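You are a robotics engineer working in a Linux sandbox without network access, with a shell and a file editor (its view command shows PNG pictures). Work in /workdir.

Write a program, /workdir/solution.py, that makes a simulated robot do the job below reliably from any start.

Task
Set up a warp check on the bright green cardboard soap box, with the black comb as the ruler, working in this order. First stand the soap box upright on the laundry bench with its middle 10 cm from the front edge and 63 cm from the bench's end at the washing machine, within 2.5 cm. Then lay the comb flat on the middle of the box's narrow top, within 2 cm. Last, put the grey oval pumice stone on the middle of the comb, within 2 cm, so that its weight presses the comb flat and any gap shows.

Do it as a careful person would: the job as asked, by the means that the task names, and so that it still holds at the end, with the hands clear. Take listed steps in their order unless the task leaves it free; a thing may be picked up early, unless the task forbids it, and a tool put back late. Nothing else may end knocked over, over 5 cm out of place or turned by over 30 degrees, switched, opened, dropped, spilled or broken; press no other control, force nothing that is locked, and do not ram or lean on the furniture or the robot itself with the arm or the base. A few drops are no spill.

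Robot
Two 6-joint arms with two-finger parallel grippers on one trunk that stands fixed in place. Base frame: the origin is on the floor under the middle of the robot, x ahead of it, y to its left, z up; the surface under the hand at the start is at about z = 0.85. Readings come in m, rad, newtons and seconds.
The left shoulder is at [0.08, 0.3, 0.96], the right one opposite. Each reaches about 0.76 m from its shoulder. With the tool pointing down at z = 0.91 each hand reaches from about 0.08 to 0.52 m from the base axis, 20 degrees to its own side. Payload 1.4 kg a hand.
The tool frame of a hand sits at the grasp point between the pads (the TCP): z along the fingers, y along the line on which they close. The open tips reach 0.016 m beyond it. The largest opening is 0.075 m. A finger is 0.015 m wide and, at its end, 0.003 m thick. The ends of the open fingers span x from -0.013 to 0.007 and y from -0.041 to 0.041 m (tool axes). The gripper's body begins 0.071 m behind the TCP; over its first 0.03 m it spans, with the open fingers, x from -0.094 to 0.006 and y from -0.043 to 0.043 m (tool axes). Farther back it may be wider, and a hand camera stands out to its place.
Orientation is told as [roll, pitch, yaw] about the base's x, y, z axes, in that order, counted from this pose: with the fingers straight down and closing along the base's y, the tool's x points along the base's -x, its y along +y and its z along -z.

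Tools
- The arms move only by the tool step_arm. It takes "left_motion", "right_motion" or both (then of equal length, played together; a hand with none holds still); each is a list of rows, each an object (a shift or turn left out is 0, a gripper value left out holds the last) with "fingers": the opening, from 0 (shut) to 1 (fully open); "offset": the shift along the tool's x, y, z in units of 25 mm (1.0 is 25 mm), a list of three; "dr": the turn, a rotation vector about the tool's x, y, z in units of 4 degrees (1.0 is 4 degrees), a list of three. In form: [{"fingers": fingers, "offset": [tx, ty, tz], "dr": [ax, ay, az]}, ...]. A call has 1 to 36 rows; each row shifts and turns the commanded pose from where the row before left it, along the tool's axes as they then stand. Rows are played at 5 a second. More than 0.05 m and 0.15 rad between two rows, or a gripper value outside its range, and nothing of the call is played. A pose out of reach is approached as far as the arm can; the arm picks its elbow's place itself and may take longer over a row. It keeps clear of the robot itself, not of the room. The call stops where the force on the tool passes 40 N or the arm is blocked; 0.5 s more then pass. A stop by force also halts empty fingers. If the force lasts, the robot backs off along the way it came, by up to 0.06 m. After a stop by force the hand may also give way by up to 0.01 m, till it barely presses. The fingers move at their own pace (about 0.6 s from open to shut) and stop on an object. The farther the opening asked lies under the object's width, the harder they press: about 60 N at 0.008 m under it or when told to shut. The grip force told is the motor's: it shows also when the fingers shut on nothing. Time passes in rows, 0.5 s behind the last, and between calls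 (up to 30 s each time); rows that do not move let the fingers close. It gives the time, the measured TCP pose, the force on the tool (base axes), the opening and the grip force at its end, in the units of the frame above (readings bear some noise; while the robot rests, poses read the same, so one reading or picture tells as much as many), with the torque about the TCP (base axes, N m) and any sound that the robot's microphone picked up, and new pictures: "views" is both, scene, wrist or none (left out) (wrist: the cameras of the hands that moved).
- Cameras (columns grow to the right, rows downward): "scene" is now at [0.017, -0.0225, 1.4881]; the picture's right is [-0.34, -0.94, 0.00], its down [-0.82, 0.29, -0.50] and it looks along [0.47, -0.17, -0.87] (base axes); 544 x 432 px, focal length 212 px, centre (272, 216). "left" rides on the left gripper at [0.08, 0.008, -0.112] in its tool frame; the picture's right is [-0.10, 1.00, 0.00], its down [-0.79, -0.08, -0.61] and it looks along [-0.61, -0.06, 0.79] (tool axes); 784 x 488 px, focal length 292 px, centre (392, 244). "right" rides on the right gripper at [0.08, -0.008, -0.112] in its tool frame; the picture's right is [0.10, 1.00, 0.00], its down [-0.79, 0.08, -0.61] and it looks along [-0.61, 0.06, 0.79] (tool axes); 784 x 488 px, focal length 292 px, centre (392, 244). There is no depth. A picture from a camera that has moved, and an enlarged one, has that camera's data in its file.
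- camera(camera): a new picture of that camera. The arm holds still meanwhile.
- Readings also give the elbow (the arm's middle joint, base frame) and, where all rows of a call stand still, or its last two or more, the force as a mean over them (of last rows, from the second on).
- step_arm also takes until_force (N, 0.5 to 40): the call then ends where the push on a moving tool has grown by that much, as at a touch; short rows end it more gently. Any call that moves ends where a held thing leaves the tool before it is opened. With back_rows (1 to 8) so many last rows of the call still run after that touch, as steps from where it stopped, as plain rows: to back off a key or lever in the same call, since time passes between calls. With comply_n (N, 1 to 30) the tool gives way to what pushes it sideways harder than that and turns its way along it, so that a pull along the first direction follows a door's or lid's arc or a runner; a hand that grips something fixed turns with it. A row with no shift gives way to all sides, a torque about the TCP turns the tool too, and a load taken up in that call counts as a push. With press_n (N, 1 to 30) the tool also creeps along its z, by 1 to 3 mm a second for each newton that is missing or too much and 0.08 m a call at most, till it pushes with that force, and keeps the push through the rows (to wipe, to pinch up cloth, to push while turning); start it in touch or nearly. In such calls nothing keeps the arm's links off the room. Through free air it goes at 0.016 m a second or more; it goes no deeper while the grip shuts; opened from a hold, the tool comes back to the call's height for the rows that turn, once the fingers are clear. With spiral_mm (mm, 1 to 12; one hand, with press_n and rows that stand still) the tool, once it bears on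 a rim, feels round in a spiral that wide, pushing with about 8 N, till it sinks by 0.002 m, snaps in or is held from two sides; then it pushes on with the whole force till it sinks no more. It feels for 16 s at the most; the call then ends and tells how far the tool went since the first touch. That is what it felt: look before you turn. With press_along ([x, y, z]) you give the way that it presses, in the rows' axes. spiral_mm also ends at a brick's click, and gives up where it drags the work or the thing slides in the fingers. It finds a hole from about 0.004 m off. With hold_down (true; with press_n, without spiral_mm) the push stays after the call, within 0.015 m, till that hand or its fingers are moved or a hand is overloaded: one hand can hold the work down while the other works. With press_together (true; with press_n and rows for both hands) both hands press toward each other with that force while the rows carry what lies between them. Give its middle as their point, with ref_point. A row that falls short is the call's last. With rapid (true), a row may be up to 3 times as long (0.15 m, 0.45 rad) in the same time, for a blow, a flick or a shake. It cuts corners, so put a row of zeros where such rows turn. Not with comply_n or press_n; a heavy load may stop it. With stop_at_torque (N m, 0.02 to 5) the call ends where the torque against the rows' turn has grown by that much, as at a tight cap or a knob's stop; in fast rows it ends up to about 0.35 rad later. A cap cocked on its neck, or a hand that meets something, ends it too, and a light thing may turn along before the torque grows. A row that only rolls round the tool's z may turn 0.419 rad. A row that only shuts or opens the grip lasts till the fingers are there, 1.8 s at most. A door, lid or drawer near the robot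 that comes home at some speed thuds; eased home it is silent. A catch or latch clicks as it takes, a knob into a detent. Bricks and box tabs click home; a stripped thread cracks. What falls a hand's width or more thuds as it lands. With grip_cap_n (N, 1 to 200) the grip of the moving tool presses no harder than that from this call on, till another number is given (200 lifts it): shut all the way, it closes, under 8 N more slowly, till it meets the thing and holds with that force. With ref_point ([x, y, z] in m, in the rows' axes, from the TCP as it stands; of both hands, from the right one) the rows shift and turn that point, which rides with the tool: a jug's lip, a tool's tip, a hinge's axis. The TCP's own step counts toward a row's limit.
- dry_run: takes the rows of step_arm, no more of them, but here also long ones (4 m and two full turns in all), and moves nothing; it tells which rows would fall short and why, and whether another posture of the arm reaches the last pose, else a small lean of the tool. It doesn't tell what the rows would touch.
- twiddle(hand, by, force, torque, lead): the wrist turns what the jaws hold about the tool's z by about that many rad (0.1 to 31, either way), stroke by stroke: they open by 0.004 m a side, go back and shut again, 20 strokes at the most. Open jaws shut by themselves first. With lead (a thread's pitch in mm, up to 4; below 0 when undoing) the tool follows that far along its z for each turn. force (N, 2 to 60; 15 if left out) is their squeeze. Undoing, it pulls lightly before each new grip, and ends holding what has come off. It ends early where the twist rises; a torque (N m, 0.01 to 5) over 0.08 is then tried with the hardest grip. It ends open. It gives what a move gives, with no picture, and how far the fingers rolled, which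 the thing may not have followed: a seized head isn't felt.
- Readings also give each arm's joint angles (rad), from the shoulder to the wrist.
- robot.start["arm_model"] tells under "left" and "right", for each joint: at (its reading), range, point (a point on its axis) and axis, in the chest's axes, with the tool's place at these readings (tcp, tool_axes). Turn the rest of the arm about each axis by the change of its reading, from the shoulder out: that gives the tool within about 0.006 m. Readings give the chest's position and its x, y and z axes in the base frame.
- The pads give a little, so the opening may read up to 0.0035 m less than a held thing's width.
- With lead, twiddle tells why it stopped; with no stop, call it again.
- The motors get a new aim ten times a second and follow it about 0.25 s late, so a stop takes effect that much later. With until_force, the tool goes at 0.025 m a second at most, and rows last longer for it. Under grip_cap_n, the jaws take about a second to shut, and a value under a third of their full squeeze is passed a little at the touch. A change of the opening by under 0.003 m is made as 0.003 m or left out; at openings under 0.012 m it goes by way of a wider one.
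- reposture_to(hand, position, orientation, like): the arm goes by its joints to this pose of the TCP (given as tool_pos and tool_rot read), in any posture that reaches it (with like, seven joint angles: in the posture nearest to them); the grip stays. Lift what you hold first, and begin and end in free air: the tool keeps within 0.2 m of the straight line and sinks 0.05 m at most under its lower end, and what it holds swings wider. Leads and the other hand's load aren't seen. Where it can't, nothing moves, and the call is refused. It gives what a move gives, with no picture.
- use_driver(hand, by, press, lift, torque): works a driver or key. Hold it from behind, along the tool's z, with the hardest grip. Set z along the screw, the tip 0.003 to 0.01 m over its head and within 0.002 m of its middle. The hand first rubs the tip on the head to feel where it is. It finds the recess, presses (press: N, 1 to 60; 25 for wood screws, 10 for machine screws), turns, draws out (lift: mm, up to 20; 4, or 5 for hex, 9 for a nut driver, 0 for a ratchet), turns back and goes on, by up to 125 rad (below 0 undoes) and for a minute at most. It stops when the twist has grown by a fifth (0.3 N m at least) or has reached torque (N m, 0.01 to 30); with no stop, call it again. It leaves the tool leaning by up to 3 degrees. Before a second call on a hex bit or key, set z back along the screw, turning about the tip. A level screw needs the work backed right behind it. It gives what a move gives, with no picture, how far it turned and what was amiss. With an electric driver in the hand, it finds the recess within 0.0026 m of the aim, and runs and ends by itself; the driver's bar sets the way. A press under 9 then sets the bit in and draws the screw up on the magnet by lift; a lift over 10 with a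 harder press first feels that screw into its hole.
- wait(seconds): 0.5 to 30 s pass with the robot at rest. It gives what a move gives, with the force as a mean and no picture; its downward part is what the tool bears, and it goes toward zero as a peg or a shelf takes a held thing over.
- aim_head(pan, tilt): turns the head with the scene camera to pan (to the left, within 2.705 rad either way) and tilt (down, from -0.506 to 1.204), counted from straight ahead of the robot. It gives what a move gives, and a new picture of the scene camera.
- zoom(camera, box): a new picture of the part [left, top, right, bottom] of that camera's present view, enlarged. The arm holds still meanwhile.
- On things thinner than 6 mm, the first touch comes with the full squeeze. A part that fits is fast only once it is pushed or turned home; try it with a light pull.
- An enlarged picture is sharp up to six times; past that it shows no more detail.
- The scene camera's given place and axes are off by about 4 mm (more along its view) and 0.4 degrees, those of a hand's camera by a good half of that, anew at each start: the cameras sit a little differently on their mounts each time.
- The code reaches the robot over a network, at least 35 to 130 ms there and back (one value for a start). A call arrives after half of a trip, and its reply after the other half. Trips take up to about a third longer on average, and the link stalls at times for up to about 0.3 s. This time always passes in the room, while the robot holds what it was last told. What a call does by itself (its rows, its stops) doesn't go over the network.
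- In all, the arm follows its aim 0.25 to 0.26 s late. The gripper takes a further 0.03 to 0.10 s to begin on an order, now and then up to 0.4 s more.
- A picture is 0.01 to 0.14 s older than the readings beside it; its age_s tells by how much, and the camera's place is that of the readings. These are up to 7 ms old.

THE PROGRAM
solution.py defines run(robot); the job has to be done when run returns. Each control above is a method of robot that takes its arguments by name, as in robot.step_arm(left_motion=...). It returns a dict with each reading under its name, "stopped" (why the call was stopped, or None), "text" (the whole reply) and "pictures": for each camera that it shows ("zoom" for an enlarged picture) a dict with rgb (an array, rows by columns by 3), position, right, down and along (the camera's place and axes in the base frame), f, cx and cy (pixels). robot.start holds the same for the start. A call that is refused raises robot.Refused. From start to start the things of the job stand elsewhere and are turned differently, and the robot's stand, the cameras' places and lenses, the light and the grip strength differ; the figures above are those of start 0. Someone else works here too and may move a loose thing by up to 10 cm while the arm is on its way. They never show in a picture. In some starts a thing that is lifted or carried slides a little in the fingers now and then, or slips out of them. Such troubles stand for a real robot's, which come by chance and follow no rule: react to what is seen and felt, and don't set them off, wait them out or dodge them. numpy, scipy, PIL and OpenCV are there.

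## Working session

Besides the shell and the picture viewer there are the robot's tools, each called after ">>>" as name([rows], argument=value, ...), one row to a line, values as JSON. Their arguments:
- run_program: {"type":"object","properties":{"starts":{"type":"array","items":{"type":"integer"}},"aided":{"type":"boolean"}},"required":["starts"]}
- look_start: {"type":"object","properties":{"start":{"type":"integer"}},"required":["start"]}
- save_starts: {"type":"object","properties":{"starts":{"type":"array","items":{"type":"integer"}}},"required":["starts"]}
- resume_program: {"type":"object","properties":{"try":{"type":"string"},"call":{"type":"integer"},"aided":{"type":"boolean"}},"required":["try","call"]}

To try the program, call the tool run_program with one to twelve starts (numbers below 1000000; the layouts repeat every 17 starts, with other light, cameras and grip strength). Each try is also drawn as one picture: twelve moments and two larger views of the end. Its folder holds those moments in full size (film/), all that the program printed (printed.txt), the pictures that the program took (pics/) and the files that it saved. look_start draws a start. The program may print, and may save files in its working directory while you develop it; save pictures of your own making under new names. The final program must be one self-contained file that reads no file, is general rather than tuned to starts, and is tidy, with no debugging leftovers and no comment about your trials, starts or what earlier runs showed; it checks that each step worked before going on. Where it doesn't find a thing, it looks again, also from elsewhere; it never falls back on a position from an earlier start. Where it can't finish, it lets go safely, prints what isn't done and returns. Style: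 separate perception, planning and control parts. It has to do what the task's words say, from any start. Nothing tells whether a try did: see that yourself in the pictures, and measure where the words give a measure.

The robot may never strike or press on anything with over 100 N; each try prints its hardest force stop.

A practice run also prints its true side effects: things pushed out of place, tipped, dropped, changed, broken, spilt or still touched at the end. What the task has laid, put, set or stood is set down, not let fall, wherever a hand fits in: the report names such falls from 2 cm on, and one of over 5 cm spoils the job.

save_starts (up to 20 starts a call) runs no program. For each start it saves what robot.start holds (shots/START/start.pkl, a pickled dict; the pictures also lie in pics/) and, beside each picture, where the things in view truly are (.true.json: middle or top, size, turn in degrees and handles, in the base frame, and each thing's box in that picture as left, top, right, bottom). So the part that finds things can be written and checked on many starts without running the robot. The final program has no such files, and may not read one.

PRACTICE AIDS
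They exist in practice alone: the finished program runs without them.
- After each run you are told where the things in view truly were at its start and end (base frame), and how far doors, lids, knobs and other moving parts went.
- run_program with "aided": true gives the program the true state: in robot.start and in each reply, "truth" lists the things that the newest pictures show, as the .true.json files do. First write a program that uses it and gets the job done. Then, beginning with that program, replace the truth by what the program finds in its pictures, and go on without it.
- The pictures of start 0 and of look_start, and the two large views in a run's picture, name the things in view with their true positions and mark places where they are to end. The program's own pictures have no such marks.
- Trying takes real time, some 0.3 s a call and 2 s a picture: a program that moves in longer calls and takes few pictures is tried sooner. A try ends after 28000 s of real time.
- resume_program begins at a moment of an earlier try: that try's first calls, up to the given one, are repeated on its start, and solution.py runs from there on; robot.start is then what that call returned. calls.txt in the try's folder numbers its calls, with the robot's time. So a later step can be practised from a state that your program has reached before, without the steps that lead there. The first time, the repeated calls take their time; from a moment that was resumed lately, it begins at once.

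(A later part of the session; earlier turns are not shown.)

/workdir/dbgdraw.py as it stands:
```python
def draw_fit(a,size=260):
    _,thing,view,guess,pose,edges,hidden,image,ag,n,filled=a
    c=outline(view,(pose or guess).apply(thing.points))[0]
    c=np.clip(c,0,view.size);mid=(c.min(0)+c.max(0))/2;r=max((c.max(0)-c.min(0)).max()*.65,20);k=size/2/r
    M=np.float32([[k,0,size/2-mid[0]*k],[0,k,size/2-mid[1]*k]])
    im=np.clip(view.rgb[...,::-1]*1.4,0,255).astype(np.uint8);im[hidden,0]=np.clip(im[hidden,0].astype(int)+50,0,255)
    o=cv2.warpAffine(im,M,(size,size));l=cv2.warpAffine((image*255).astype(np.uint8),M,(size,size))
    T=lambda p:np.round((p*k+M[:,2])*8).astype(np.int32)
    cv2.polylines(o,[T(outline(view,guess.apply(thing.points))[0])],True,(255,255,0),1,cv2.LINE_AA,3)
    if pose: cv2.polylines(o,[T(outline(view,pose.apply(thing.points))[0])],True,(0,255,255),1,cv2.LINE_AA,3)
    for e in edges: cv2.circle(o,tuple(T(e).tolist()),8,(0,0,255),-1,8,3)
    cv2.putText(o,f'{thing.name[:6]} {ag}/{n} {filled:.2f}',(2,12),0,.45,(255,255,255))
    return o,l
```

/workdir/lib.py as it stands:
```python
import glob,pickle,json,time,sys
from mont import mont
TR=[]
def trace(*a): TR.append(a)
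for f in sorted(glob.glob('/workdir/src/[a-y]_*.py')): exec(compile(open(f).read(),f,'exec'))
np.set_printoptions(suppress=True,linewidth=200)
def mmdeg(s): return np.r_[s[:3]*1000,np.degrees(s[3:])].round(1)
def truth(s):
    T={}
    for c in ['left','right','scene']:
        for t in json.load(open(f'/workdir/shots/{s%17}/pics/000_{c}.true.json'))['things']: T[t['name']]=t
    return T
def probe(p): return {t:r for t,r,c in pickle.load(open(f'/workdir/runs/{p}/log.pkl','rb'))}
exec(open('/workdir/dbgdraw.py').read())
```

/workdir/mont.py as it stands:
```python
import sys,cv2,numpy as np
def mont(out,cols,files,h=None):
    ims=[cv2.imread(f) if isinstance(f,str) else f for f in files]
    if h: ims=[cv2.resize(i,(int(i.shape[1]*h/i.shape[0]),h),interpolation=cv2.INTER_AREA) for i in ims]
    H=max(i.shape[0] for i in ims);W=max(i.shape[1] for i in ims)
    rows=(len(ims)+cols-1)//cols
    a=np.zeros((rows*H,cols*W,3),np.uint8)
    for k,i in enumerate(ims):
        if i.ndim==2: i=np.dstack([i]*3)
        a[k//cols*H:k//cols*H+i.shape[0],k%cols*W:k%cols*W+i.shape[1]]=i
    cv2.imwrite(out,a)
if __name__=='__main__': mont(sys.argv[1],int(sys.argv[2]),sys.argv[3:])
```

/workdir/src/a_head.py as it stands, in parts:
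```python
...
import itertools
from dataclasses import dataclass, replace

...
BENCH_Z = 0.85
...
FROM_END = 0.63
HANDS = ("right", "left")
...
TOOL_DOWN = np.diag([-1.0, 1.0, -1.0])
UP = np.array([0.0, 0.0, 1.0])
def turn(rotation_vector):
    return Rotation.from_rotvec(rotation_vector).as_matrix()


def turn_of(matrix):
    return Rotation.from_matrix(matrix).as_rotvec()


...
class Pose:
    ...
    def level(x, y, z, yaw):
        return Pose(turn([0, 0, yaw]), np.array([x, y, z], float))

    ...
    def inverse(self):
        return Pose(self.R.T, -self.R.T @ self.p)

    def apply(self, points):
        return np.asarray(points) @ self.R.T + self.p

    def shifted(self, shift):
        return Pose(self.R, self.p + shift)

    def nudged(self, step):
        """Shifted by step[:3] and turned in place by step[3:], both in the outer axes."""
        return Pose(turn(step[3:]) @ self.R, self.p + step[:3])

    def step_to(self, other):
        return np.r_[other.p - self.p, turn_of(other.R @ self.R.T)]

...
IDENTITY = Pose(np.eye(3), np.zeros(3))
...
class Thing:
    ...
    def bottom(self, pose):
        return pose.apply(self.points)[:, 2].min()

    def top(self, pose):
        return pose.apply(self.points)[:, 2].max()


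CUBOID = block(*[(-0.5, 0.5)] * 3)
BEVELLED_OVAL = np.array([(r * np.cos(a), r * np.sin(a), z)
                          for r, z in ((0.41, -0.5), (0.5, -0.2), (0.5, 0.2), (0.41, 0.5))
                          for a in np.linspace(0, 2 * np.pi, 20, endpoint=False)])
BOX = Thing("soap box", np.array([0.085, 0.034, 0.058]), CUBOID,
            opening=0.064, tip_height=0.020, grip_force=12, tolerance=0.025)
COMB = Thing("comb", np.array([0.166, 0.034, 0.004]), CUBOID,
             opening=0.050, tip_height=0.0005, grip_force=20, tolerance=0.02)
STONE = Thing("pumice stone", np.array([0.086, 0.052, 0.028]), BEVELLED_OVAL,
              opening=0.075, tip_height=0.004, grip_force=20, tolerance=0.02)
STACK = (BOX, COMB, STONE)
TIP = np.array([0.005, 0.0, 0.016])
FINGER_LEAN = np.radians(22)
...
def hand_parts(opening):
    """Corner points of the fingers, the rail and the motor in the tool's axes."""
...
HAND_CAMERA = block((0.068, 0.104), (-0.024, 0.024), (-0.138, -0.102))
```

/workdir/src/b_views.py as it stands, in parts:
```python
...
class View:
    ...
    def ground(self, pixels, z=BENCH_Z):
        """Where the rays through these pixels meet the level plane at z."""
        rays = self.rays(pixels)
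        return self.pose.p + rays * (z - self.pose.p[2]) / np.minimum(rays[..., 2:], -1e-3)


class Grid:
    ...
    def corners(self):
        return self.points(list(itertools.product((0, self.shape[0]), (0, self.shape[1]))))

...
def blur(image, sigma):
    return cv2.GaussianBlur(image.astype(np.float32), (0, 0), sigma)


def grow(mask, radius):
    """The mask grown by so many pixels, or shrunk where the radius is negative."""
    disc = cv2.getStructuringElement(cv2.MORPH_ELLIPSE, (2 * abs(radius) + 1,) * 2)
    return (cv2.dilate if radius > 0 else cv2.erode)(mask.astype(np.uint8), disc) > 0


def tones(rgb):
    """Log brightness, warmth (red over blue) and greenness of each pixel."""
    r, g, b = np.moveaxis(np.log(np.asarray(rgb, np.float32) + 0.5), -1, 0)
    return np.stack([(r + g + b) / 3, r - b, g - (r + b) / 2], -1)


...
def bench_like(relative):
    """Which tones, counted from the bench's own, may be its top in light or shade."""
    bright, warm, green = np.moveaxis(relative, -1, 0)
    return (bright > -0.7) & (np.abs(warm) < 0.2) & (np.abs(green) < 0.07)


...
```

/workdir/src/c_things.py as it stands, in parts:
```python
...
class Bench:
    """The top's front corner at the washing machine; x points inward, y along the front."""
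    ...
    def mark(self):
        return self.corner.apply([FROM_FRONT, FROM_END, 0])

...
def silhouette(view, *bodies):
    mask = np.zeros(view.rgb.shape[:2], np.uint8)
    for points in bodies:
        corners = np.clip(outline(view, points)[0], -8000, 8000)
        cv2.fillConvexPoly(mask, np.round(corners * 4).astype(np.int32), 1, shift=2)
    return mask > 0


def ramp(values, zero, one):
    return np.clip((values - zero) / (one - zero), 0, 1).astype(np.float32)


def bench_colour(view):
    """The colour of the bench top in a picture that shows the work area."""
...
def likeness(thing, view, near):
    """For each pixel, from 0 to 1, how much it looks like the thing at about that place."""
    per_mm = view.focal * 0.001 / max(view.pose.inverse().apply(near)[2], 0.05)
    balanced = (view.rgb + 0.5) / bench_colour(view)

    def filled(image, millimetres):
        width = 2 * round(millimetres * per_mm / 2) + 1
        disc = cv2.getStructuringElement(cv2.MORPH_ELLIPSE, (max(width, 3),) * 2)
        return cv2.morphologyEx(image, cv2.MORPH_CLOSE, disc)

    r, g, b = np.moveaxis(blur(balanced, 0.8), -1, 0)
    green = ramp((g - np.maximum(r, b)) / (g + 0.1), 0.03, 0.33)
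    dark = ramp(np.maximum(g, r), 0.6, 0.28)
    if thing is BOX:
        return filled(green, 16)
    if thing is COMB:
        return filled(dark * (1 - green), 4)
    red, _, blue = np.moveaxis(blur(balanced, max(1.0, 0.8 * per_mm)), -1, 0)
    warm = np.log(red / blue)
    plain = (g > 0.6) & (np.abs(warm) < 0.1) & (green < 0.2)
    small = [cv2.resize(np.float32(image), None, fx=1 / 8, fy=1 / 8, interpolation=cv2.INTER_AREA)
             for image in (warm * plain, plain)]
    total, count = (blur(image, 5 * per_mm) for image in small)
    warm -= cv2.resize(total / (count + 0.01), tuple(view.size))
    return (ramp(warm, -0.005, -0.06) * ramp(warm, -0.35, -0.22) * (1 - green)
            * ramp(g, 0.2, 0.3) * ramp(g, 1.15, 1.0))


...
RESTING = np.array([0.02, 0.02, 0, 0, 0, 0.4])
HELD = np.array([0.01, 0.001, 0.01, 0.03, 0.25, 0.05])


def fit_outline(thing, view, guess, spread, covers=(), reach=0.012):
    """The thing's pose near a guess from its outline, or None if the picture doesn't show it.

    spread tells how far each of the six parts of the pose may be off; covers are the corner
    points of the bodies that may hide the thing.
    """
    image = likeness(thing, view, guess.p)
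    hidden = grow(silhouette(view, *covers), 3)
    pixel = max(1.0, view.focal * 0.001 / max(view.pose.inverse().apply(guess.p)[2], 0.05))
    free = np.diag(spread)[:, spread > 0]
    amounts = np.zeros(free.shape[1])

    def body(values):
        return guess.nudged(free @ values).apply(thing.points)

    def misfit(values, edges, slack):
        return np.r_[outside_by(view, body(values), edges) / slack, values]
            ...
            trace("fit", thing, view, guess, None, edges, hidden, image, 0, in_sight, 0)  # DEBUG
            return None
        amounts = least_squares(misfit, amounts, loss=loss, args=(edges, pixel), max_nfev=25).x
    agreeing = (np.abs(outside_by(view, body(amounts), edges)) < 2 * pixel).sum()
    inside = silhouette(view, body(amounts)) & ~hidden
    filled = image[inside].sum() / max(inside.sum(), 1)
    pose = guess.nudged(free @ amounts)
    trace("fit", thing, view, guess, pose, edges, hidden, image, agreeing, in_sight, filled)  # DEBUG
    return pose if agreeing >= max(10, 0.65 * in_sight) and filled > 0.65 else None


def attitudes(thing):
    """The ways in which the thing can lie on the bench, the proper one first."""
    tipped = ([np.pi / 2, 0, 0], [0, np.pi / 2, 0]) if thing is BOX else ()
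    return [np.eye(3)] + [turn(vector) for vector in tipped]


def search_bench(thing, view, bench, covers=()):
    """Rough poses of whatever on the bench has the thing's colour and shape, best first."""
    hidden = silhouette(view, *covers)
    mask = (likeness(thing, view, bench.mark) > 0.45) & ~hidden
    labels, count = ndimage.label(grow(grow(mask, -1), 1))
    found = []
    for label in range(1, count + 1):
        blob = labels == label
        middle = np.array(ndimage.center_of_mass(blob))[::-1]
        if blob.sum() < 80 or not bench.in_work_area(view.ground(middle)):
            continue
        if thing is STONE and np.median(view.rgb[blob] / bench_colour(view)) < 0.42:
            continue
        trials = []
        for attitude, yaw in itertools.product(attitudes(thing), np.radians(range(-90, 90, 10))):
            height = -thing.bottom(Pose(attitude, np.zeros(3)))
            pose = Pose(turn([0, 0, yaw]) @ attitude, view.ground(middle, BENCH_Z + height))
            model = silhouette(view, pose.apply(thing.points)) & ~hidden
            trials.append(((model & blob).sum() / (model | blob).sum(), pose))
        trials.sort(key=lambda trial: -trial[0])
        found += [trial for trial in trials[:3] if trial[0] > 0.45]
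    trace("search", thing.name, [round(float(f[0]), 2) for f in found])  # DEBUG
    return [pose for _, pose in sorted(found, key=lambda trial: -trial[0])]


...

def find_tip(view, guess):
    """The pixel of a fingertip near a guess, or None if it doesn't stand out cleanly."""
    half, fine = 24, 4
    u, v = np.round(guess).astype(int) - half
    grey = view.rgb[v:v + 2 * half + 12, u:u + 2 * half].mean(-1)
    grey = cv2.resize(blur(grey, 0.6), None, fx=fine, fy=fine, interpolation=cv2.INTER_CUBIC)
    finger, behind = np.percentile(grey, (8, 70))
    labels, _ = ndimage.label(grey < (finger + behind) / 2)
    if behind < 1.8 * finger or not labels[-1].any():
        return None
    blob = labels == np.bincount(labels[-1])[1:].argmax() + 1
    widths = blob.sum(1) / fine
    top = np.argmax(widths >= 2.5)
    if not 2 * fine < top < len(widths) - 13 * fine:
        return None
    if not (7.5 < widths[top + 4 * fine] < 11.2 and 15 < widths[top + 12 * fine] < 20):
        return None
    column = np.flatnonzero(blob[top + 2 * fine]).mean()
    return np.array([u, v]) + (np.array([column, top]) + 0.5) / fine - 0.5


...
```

View /workdir/v/a.png

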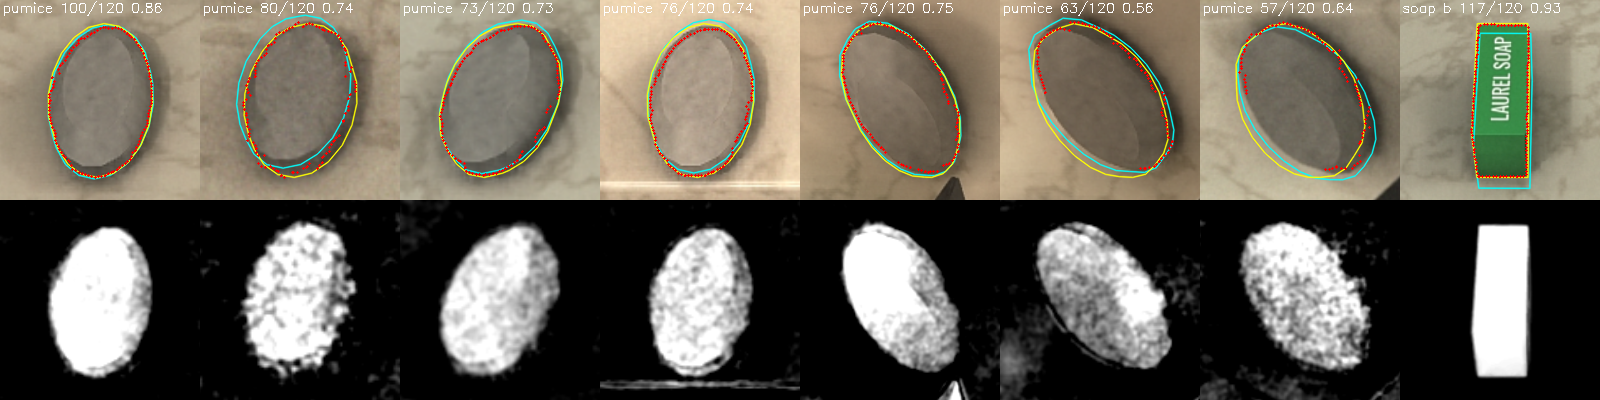

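```bash
cd /workdir && python3 - <<'E'
s=open('src/a_head.py').read()
s=s.replace("((0.41, -0.5), (0.5, -0.2), (0.5, 0.2), (0.41, 0.5))","((0.4, -0.5), (0.49, -0.27), (0.49, 0.05), (0.32, 0.5))").replace("BEVELLED_OVAL","DOMED_OVAL")
s=s.replace('''DOMED_OVAL = np.array([(r * np.cos(a), r * np.sin(a), z)
                          for r, z in ((0.4, -0.5), (0.49, -0.27), (0.49, 0.05), (0.32, 0.5))
                          for a in''','''DOMED_OVAL = np.array([(r * np.cos(a), r * np.sin(a), z)
                       for r, z in ((0.4, -0.5), (0.49, -0.27), (0.49, 0.05), (0.32, 0.5))
                       for a in''')
s=s.replace("opening=0.075, tip_height=0.004","opening=0.075, tip_height=0.003")
s=s.replace("from dataclasses import dataclass, replace","from collections import namedtuple\nfrom dataclasses import dataclass, replace")
open('src/a_head.py','w').write(s)
s=open('src/c_things.py').read()
s=s.replace("max(1.0, 0.8 * per_mm)","max(1.2, 1.0 * per_mm)")
s=s.replace("ramp(warm, -0.005, -0.06)","ramp(warm, 0, -0.065)").replace("ramp(g, 0.2, 0.3)","ramp(g, 0.17, 0.26)")
s=s.replace('''0.03, 0.25, 0.05])
''','''0.03, 0.25, 0.05])

Fit = namedtuple("Fit", "pose support")
''')
s=s.replace('''"""The thing's pose near a guess from its outline, or None if the picture doesn't show it.
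''','''"""The thing's Fit near a guess, from its outline; None if the picture doesn't show it.
''')
s=s.replace('''    pixel = max(1.0, view.focal''','''    inside = silhouette(view, guess.apply(thing.points)) & ~hidden
    if inside.sum() < 30:
        return None
    image = ramp(image, 0, max(np.percentile(image[inside], 65), 0.5))
    pixel = max(1.0, view.focal''')
s=s.replace('''    return pose if agreeing >= max(10, 0.65 * in_sight) and filled > 0.65 else None''','''    if agreeing < max(10, 0.6 * in_sight) or filled < 0.7:
        return None
    return Fit(pose, agreeing / in_sight * filled)''')
s=s.replace('''        trials = []
        for attitude, yaw in itertools.product(attitudes(thing), np.radians(range(-90, 90, 10))):
            height = -thing.bottom(Pose(attitude, np.zeros(3)))
            pose = Pose(turn([0, 0, yaw]) @ attitude, view.ground(middle, BENCH_Z + height))
            model = silhouette(view, pose.apply(thing.points)) & ~hidden
            trials.append(((model & blob).sum() / (model | blob).sum(), pose))
        trials.sort(key=lambda trial: -trial[0])
        found += [trial for trial in trials[:3] if trial[0] > 0.45]
''','''        for attitude in attitudes(thing):
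            place = view.ground(middle, BENCH_Z - thing.bottom(Pose(attitude, np.zeros(3))))
            trials = []
            for yaw in np.radians(range(-90, 90, 10)):
                pose = Pose(turn([0, 0, yaw]) @ attitude, place)
                model = silhouette(view, pose.apply(thing.points)) & ~hidden
                trials.append(((model & blob).sum() / (model | blob).sum(), pose))
            trials.sort(key=lambda trial: -trial[0])
            found += [trial for trial in trials[:3] if trial[0] > 0.4]
''')
s=s.replace('''def find_tip(''','''def looks_bare(view, footprint, covers):
    """Whether the part of a patch of the bench top that is in sight is free of things."""
    patch = silhouette(view, footprint) & ~grow(silhouette(view, *covers), 6)
    other = ~bench_like(tones(blur(view.rgb, 1.5)[patch]) - tones(bench_colour(view)) + (0.2, 0, 0))
    trace("bare", int(patch.sum()), int(other.sum()))  # DEBUG
    return other.sum() < max(0.06 * patch.sum(), 60)


def find_tip(''')
open('src/c_things.py','w').write(s)
E
cat > src/d_plan.py <<'E'
# ======================================================================================
# Planning
# ======================================================================================

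TRAVEL_Z = 0.985
TILTS = np.radians([8, 15, 22, 29, 36, 43])
GRASP_OFFSETS = {BOX: (0, -0.012, -0.024),
                 COMB: (-0.008, -0.03, 0.03, -0.066, 0.066),
                 STONE: (0,)}
HALF_TURN = Pose.level(0, 0, 0, np.pi)


class Reach:
    """Closed-form joint angles of one arm, to tell how well it reaches a pose."""

    def __init__(self, model, chest):
        points = np.array(model["point"]) + chest
        tool = Pose(turn(turn_of(np.array(model["tool_axes"]).T)), np.array(model["tcp"]) + chest)
        roll_axis = np.array(model["axis"][6])
        centre = points[6] + roll_axis * ((points[5] - points[6]) @ roll_axis)
        self.base = np.r_[points[0, :2], points[1, 2]]
        self.shoulder_offset = np.linalg.norm(points[1] - self.base)
        self.upper, self.fore, self.wrist = np.linalg.norm(
            np.diff([points[1], points[3], points[4], centre], axis=0), axis=1)
        self.centre_in_tool = tool.inverse().apply(centre)
        joints = [1, 3, 4, 5, 6]
        zero = np.array(model["at"])[joints] - self.angles(tool)
        self.limits = np.array(model["range"])[joints] - zero[:, None]
        self.limits[1, 0] = 0.3

    def angles(self, tool):
        """Shoulder, elbow bend and the three wrist angles; the bend is 0 when out of reach."""
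        centre = tool.apply(self.centre_in_tool) - self.base
        out = np.r_[centre[:2], 0] / np.hypot(*centre[:2])
        across = np.array([-out[1], out[0], 0])
        x, y, z = tool.R.T
        tilt = np.arctan2(z @ out, -z[2])
        r = centre @ out - self.shoulder_offset - self.wrist * np.sin(tilt)
        h = centre[2] + self.wrist * np.cos(tilt)
        cosine = (r * r + h * h - self.upper ** 2 - self.fore ** 2) / (2 * self.upper * self.fore)
        bend = np.arccos(np.clip(cosine, -1, 1))
        rise = np.arctan2(h, r) + np.arctan2(self.fore * np.sin(bend),
                                             self.upper + self.fore * np.cos(bend))
        return np.array([-rise, bend, rise - bend - tilt, np.arcsin(np.clip(z @ across, -1, 1)),
                         np.arctan2(x @ across, y @ across)])

    def margin(self, tool):
        """The least angle that any joint has to spare."""
        angles = self.angles(tool)
        return min((angles - self.limits[:, 0]).min(), (self.limits[:, 1] - angles).min())


def between(start, end, fraction):
    return start.nudged(start.step_to(end) * fraction)


def round_axis(start, end, fraction, axis):
    """A pose on the way from start to end that swings round an upright axis."""
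    frames = [Pose.level(*axis[:2], 0, np.arctan2(*(pose.p - axis)[1::-1])) for pose in (start, end)]
    local = [frame.inverse() @ pose for frame, pose in zip(frames, (start, end))]
    return between(*frames, fraction) @ between(*local, fraction)


def backed_off(tool, height):
    """The tool raised by that much and drawn back along the plane of its fingers."""
    back = np.cross(UP, tool.R[:, 1])
    return tool.shifted(height * (UP + 0.6 * back / np.linalg.norm(back)))


def at_travel_height(tool):
    return backed_off(tool, max(TRAVEL_Z - tool.p[2], 0))


def skin(corners):
    """Points spread over a convex body, on the lines between its corners."""
    first, second = np.triu_indices(len(corners), 1)
    mix = np.linspace(0, 1, 13)[:, None, None]
    points = (corners[first] * mix + corners[second] * (1 - mix)).reshape(-1, 3)
    return points[np.unique(np.round(points / 0.008), axis=0, return_index=True)[1]]


HAND_SKIN = {thing: np.vstack([skin(part) for part in hand_parts(thing.opening)[:3] + [HAND_CAMERA]])
             for thing in STACK}
THING_SKIN = {thing: skin(CUBOID * thing.size) for thing in STACK}


def clearance(points, blocks):
    """The least distance from points to any of the blocks (pose, size); below 0 inside."""
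    least = 1.0
    for pose, size in blocks:
        if np.linalg.norm(pose.p - points[0]) < 0.4:
            beyond = np.abs(pose.inverse().apply(points)) - size / 2
            distance = np.linalg.norm(np.maximum(beyond, 0), axis=1) + np.minimum(beyond.max(1), 0)
            least = min(least, distance.min())
    return least


def is_level(pose):
    return pose.R[2, 2] > 0.95


def level_on(thing, point, yaw, surface):
    return Pose.level(point[0], point[1], surface + thing.size[2] / 2, yaw)


@dataclass
class World:
    bench: Bench
    poses: dict
    clutter: list

    def blocks(self, *left_out):
        return [(pose, thing.size) for thing, pose in self.poses.items() if thing not in left_out]

    def with_thing(self, thing, pose):
        return replace(self, poses={**self.poses, thing: pose})

    def under(self, thing, pose):
        """The things that carry this one at that pose."""
        return [other for other, place in self.poses.items()
                if other is not thing and other.top(place) < thing.bottom(pose) + 0.001
                and clearance(pose.p[None] * (1, 1, 0) + place.p * UP, [(place, other.size)]) < 0.01]

    def load_on(self, thing):
        """The topmost thing that rests on this one, or None."""
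        return next((other for other in STACK[::-1] if other in self.poses
                     and thing in self.under(other, self.poses[other])), None)

    def goal(self, thing):
        """Where the job wants the thing, given where the ones before it are."""
        if thing is BOX:
            return level_on(BOX, self.bench.mark, self.bench.corner.yaw, BENCH_Z)
        support = STACK[STACK.index(thing) - 1]
        pose = self.poses[support]
        middle = pose.p
        if thing is STONE:
            # Halfway to the box's centre line, where the stone is safest from tipping.
            middle = middle - pose.R[:, 1] * ((middle - self.poses[BOX].p) @ pose.R[:, 1]) / 2
        return level_on(thing, middle, pose.yaw, support.top(pose))

    def miss(self, thing):
        """How far the thing's middle is from where the job wants it; infinite if not on it."""
        if not all(other in self.poses for other in STACK[:STACK.index(thing) + 1]):
            return np.inf
        pose, goal = self.poses[thing], self.goal(thing)
        if not is_level(pose) or abs(pose.p[2] - goal.p[2]) > 0.002:
            return np.inf
        middle = goal.p if thing is not STONE else self.poses[COMB].p
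        return np.linalg.norm((pose.p - middle)[:2])


@dataclass(frozen=True)
class Move:
    """One hand takes a thing from start to goal; grasp is the tool's pose in the thing's axes."""
    hand: str
    thing: Thing
    start: Pose
    goal: Pose
    grasp: Pose
    merit: float


def grasp_on(thing, tilt, offset):
    """The tool leans about the closing line, with the pads' middle beside the thing's middle."""
    depth = thing.size[2] / 2 - thing.tip_height
    pad = TIP - depth * np.array([np.sin(FINGER_LEAN), 0, np.cos(FINGER_LEAN)])
    axes = turn([0, -tilt, 0]) @ TOOL_DOWN
    return Pose(axes, np.array([offset, 0, 0]) - axes @ pad)


class Planner:
    """Chooses hands, grasps and places. margins: for each hand, how well it reaches a pose."""

    def __init__(self, margins):
        self.margins = margins

    def merit(self, world, hand, thing, pose, grasp):
        """How good it is to take or leave the thing at this pose; -inf if it can't be done."""
        tool = pose @ grasp
        margin = self.margins[hand]
        spare = min(margin(tool), margin(tool.shifted(0.03 * UP)))
        if spare <= 0 or margin(at_travel_height(tool)) <= 0:
            return -np.inf
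        if tool.apply(HAND_CAMERA)[:, 2].min() < BENCH_Z + 0.012:
            return -np.inf
        points = tool.apply(HAND_SKIN[thing])
        room = clearance(points, world.blocks(thing, *world.under(thing, pose)))
        if room < 0.003:
            return -np.inf
        return (5 * min(spare - 0.35, 0) + 250 * min(room - 0.015, 0)
                + 60 * min(clearance(points, world.clutter) - 0.008, 0))

    def direct(self, world, thing, goals, hands=HANDS):
        """The best single move of the thing to one of the goals (pose, cost), or None."""
        best = None
        for hand, tilt, offset in itertools.product(hands, TILTS, GRASP_OFFSETS[thing]):
            grasp = grasp_on(thing, tilt, offset)
            merit = -2 * abs(tilt - FINGER_LEAN) - 40 * abs(offset - GRASP_OFFSETS[thing][0])
            ends = []
            for options in ([(world.poses[thing], 0)], goals):
                if merit > (best.merit if best else -np.inf):
                    turned = [(pose @ flip, cost) for pose, cost in options
                              for flip in (IDENTITY, HALF_TURN)]
                    merits = [self.merit(world, hand, thing, pose, grasp) - cost
                              for pose, cost in turned]
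                    merit += max(merits)
                    ends.append(turned[np.argmax(merits)][0])
            if merit > (best.merit if best else -np.inf):
                best = Move(hand, thing, *ends, grasp, merit)
        return best

    @staticmethod
    def goals(world, thing):
        """The thing's goal, and the same place with a turn, which costs a little."""
        turns = (0,) if thing is COMB else (0, -0.3, 0.3, -0.6, 0.6)
        goal = world.goal(thing)
        return [(goal @ Pose.level(0, 0, 0, yaw), 1.5 * abs(yaw)) for yaw in turns]

    @staticmethod
    def free_spots(world, thing):
        """Poses on the bare bench, off the box's mark, where a hand can get round the thing."""
        others = world.blocks(thing) + world.clutter
        if thing is not BOX:
            others.append((world.goal(BOX), np.array([COMB.size[0], 0.07, 0.09])))
        spots = []
        for depth, along in itertools.product((0.03, 0.08, 0.13), np.arange(-0.3, 0.45, 0.04)):
            point = world.bench.corner.apply([depth + thing.size[0] / 2, FROM_END + along, 0])
            pose = level_on(thing, point, world.bench.corner.yaw, BENCH_Z)
            if clearance(pose.apply(THING_SKIN[thing]), others) > 0.03:
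                spots.append(pose)
        return spots

    def aside(self, world, thing):
        """A move of the thing to a free spot near it."""
        spots = [(pose, 5 * np.linalg.norm(pose.p - world.poses[thing].p))
                 for pose in self.free_spots(world, thing)]
        return self.direct(world, thing, sorted(spots, key=lambda spot: spot[1])[:20])

    def bring(self, world, thing):
        """The move to the thing's goal, or one to a spot from which that goes better."""
        goals = self.goals(world, thing)
        best = self.direct(world, thing, goals)
        if best and best.merit > -2:
            return best
        merit = best.merit if best else -np.inf
        middle = np.array([0.8 * world.bench.mark[0], 0, BENCH_Z])
        spots = sorted(self.free_spots(world, thing), key=lambda s: np.linalg.norm(s.p - middle))
        for spot in spots[:12]:
            first = self.direct(world, thing, [(spot, 0)])
            second = first and self.direct(world.with_thing(thing, spot), thing, goals)
            if second and first.merit + second.merit - 1.5 > merit:
                best, merit = first, first.merit + second.merit - 1.5
        return best

    def next_move(self, world, thing):
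        """What to do now to get this thing of the stack to its goal, or None."""
        load = world.load_on(thing)
        if load:
            return self.aside(world, load)
        place = world.goal(thing).apply(THING_SKIN[thing])
        for other in STACK[:STACK.index(thing):-1]:
            if other in world.poses and clearance(place, [(world.poses[other], other.size)]) < 0.025:
                return self.aside(world, world.load_on(other) or other)
        return self.bring(world, thing)


def carry_route(world, thing, start, goal, grasp):
    """Poses of the thing from over start to over goal, as low as what lies between allows."""
    count = max(2, int(np.linalg.norm(goal.p - start.p) / 0.015) + 2)
    points = np.vstack([THING_SKIN[thing], grasp.apply(HAND_SKIN[thing])])
    obstacles = world.blocks(thing) + world.clutter
    lowest = BENCH_Z + thing.size[2] / 2 + 0.015
    route, heights = [], []
    for fraction in np.linspace(0, 1, count):
        pose = between(start, goal, fraction)
        z = max(lowest, pose.p[2] + 0.018) if fraction in (0, 1) else lowest
        while clearance(pose.shifted((z - pose.p[2]) * UP).apply(points), obstacles) < 0.014:
            z += 0.005
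        route.append(pose)
        heights.append(z)
    heights = ndimage.maximum_filter1d(heights, 5)
    heights = np.minimum(np.maximum.accumulate(heights), np.maximum.accumulate(heights[::-1])[::-1])
    return [pose.shifted((z - pose.p[2]) * UP) for pose, z in zip(route, heights)]


E
cat > t8.py <<'E'
from lib import *
for s in range(17):
    r=pickle.load(open(f'shots/{s}/start.pkl','rb'));T=truth(s)
    R={h:Reach(r['arm_model'][h],np.array(r['chest position'])) for h in HANDS}
    P=Planner({h:R[h].margin for h in HANDS});top=T['laundry bench']['top']
    w=World(Bench(Pose.level(top[0]-.37,top[1]-.775,.85,0)),{t:Pose(np.eye(3),np.array(T[t.name]['centre'])) for t in STACK},[])
    t=time.time();o=[]
    for k in range(7):
        th=next((x for x in STACK if w.miss(x)>.01),None)
        if th is None: break
        m=P.next_move(w,th)
        if m is None: o.append('NONE');break
        rt=carry_route(w,m.thing,m.start,m.goal,m.grasp)
        o.append(f"{m.hand[0]} {m.thing.name[:4]} t{np.degrees(np.arccos(-m.grasp.R[2,2])):.0f} {m.goal.p[:2].round(2)} y{np.degrees(m.goal.yaw):.0f} m{m.merit:.1f} h{max(m.thing.bottom(p) for p in rt)-.85:.3f}")
        w=w.with_thing(m.thing,m.goal)
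    print(s,' | '.join(o),round(time.time()-t,1))
E
python3 t8.py
```

```text
0 r soap t43 [ 0.45 -0.15] y0 m-0.7 h0.018 | r comb t15 [ 0.45 -0.15] y0 m-0.2 h0.076 | r pumi t43 [ 0.45 -0.15] y0 m-0.7 h0.080 0.1
1 r soap t22 [ 0.45 -0.2 ] y0 m0.0 h0.018 | r comb t22 [ 0.45 -0.2 ] y0 m0.0 h0.076 | r pumi t43 [ 0.45 -0.2 ] y0 m-1.0 h0.080 0.0
2 r soap t22 [ 0.4  -0.15] y0 m0.0 h0.018 | r comb t22 [ 0.4  -0.15] y0 m0.0 h0.076 | l pumi t43 [ 0.4  -0.15] y-17 m-1.2 h0.080 0.0
3 r soap t22 [ 0.45 -0.15] y0 m-0.2 h0.018 | r comb t22 [ 0.45 -0.15] y0 m0.0 h0.076 | l pumi t43 [ 0.45 -0.15] y-34 m-1.7 h0.080 0.0
4 r soap t29 [ 0.45 -0.2 ] y0 m-0.3 h0.018 | r comb t22 [ 0.45 -0.2 ] y0 m0.0 h0.076 | l pumi t22 [0.42 0.02] y0 m0.0 h0.018 | r pumi t22 [ 0.45 -0.2 ] y0 m0.0 h0.080 0.2
5 r soap t22 [ 0.45 -0.15] y0 m0.0 h0.018 | r comb t22 [ 0.45 -0.15] y0 m0.0 h0.076 | l pumi t43 [ 0.45 -0.15] y-34 m-1.7 h0.080 0.1
6 r soap t22 [ 0.45 -0.15] y0 m-0.0 h0.018 | r comb t22 [ 0.45 -0.15] y0 m0.0 h0.076 | l pumi t43 [ 0.45 -0.15] y-34 m-1.7 h0.080 0.0
7 r soap t22 [ 0.4 -0.1] y0 m0.0 h0.018 | r comb t22 [ 0.4 -0.1] y0 m0.0 h0.076 | l pumi t43 [ 0.4 -0.1] y0 m-0.7 h0.080 0.0
8 r soap t36 [ 0.5  -0.15] y0 m-0.5 h0.018 | r comb t22 [ 0.5  -0.15] y0 m0.0 h0.076 | l pumi t22 [ 0.47 -0.01] y0 m-0.1 h0.018 | r pumi t22 [ 0.5  -0.15] y0 m0.0 h0.080 0.2
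9 r soap t29 [ 0.45 -0.15] y0 m-0.2 h0.018 | r comb t36 [ 0.45 -0.15] y0 m-1.7 h0.076 | l pumi t43 [ 0.45 -0.15] y-34 m-1.7 h0.080 0.1
10 r soap t29 [ 0.4 -0.1] y0 m-0.2 h0.018 | r comb t22 [ 0.4 -0.1] y0 m0.0 h0.076 | r pumi t36 [ 0.4 -0.1] y0 m-0.5 h0.080 0.1
11 r soap t36 [ 0.45 -0.15] y0 m-0.5 h0.018 | r comb t22 [ 0.45 -0.15] y0 m0.0 h0.076 | l pumi t43 [ 0.45 -0.15] y-34 m-1.7 h0.080 0.0
12 r soap t43 [ 0.5 -0.2] y0 m-0.7 h0.018 | r comb t22 [ 0.5 -0.2] y0 m0.0 h0.076 | l pumi t22 [0.47 0.02] y0 m0.0 h0.018 | r pumi t29 [ 0.5 -0.2] y0 m-0.2 h0.080 0.2
13 r soap t43 [ 0.5  -0.15] y0 m-0.7 h0.018 | r comb t22 [ 0.5  -0.15] y0 m0.0 h0.076 | l pumi t22 [ 0.47 -0.01] y0 m-0.1 h0.018 | r pumi t22 [ 0.5  -0.15] y0 m0.0 h0.080 0.2
14 r soap t22 [ 0.45 -0.2 ] y0 m0.0 h0.018 | r comb t22 [ 0.45 -0.2 ] y0 m0.0 h0.076 | l pumi t22 [0.42 0.02] y0 m0.0 h0.018 | r pumi t22 [ 0.45 -0.2 ] y0 m0.0 h0.080 0.2
15 r soap t36 [ 0.45 -0.1 ] y0 m-0.7 h0.018 | r comb t15 [ 0.45 -0.1 ] y0 m-0.4 h0.076 | l pumi t43 [ 0.45 -0.1 ] y-17 m-1.2 h0.080 0.1
16 r soap t22 [ 0.45 -0.15] y0 m0.0 h0.018 | r comb t22 [ 0.45 -0.15] y0 m0.0 h0.076 | l pumi t43 [ 0.45 -0.15] y-34 m-1.7 h0.080 0.0
```

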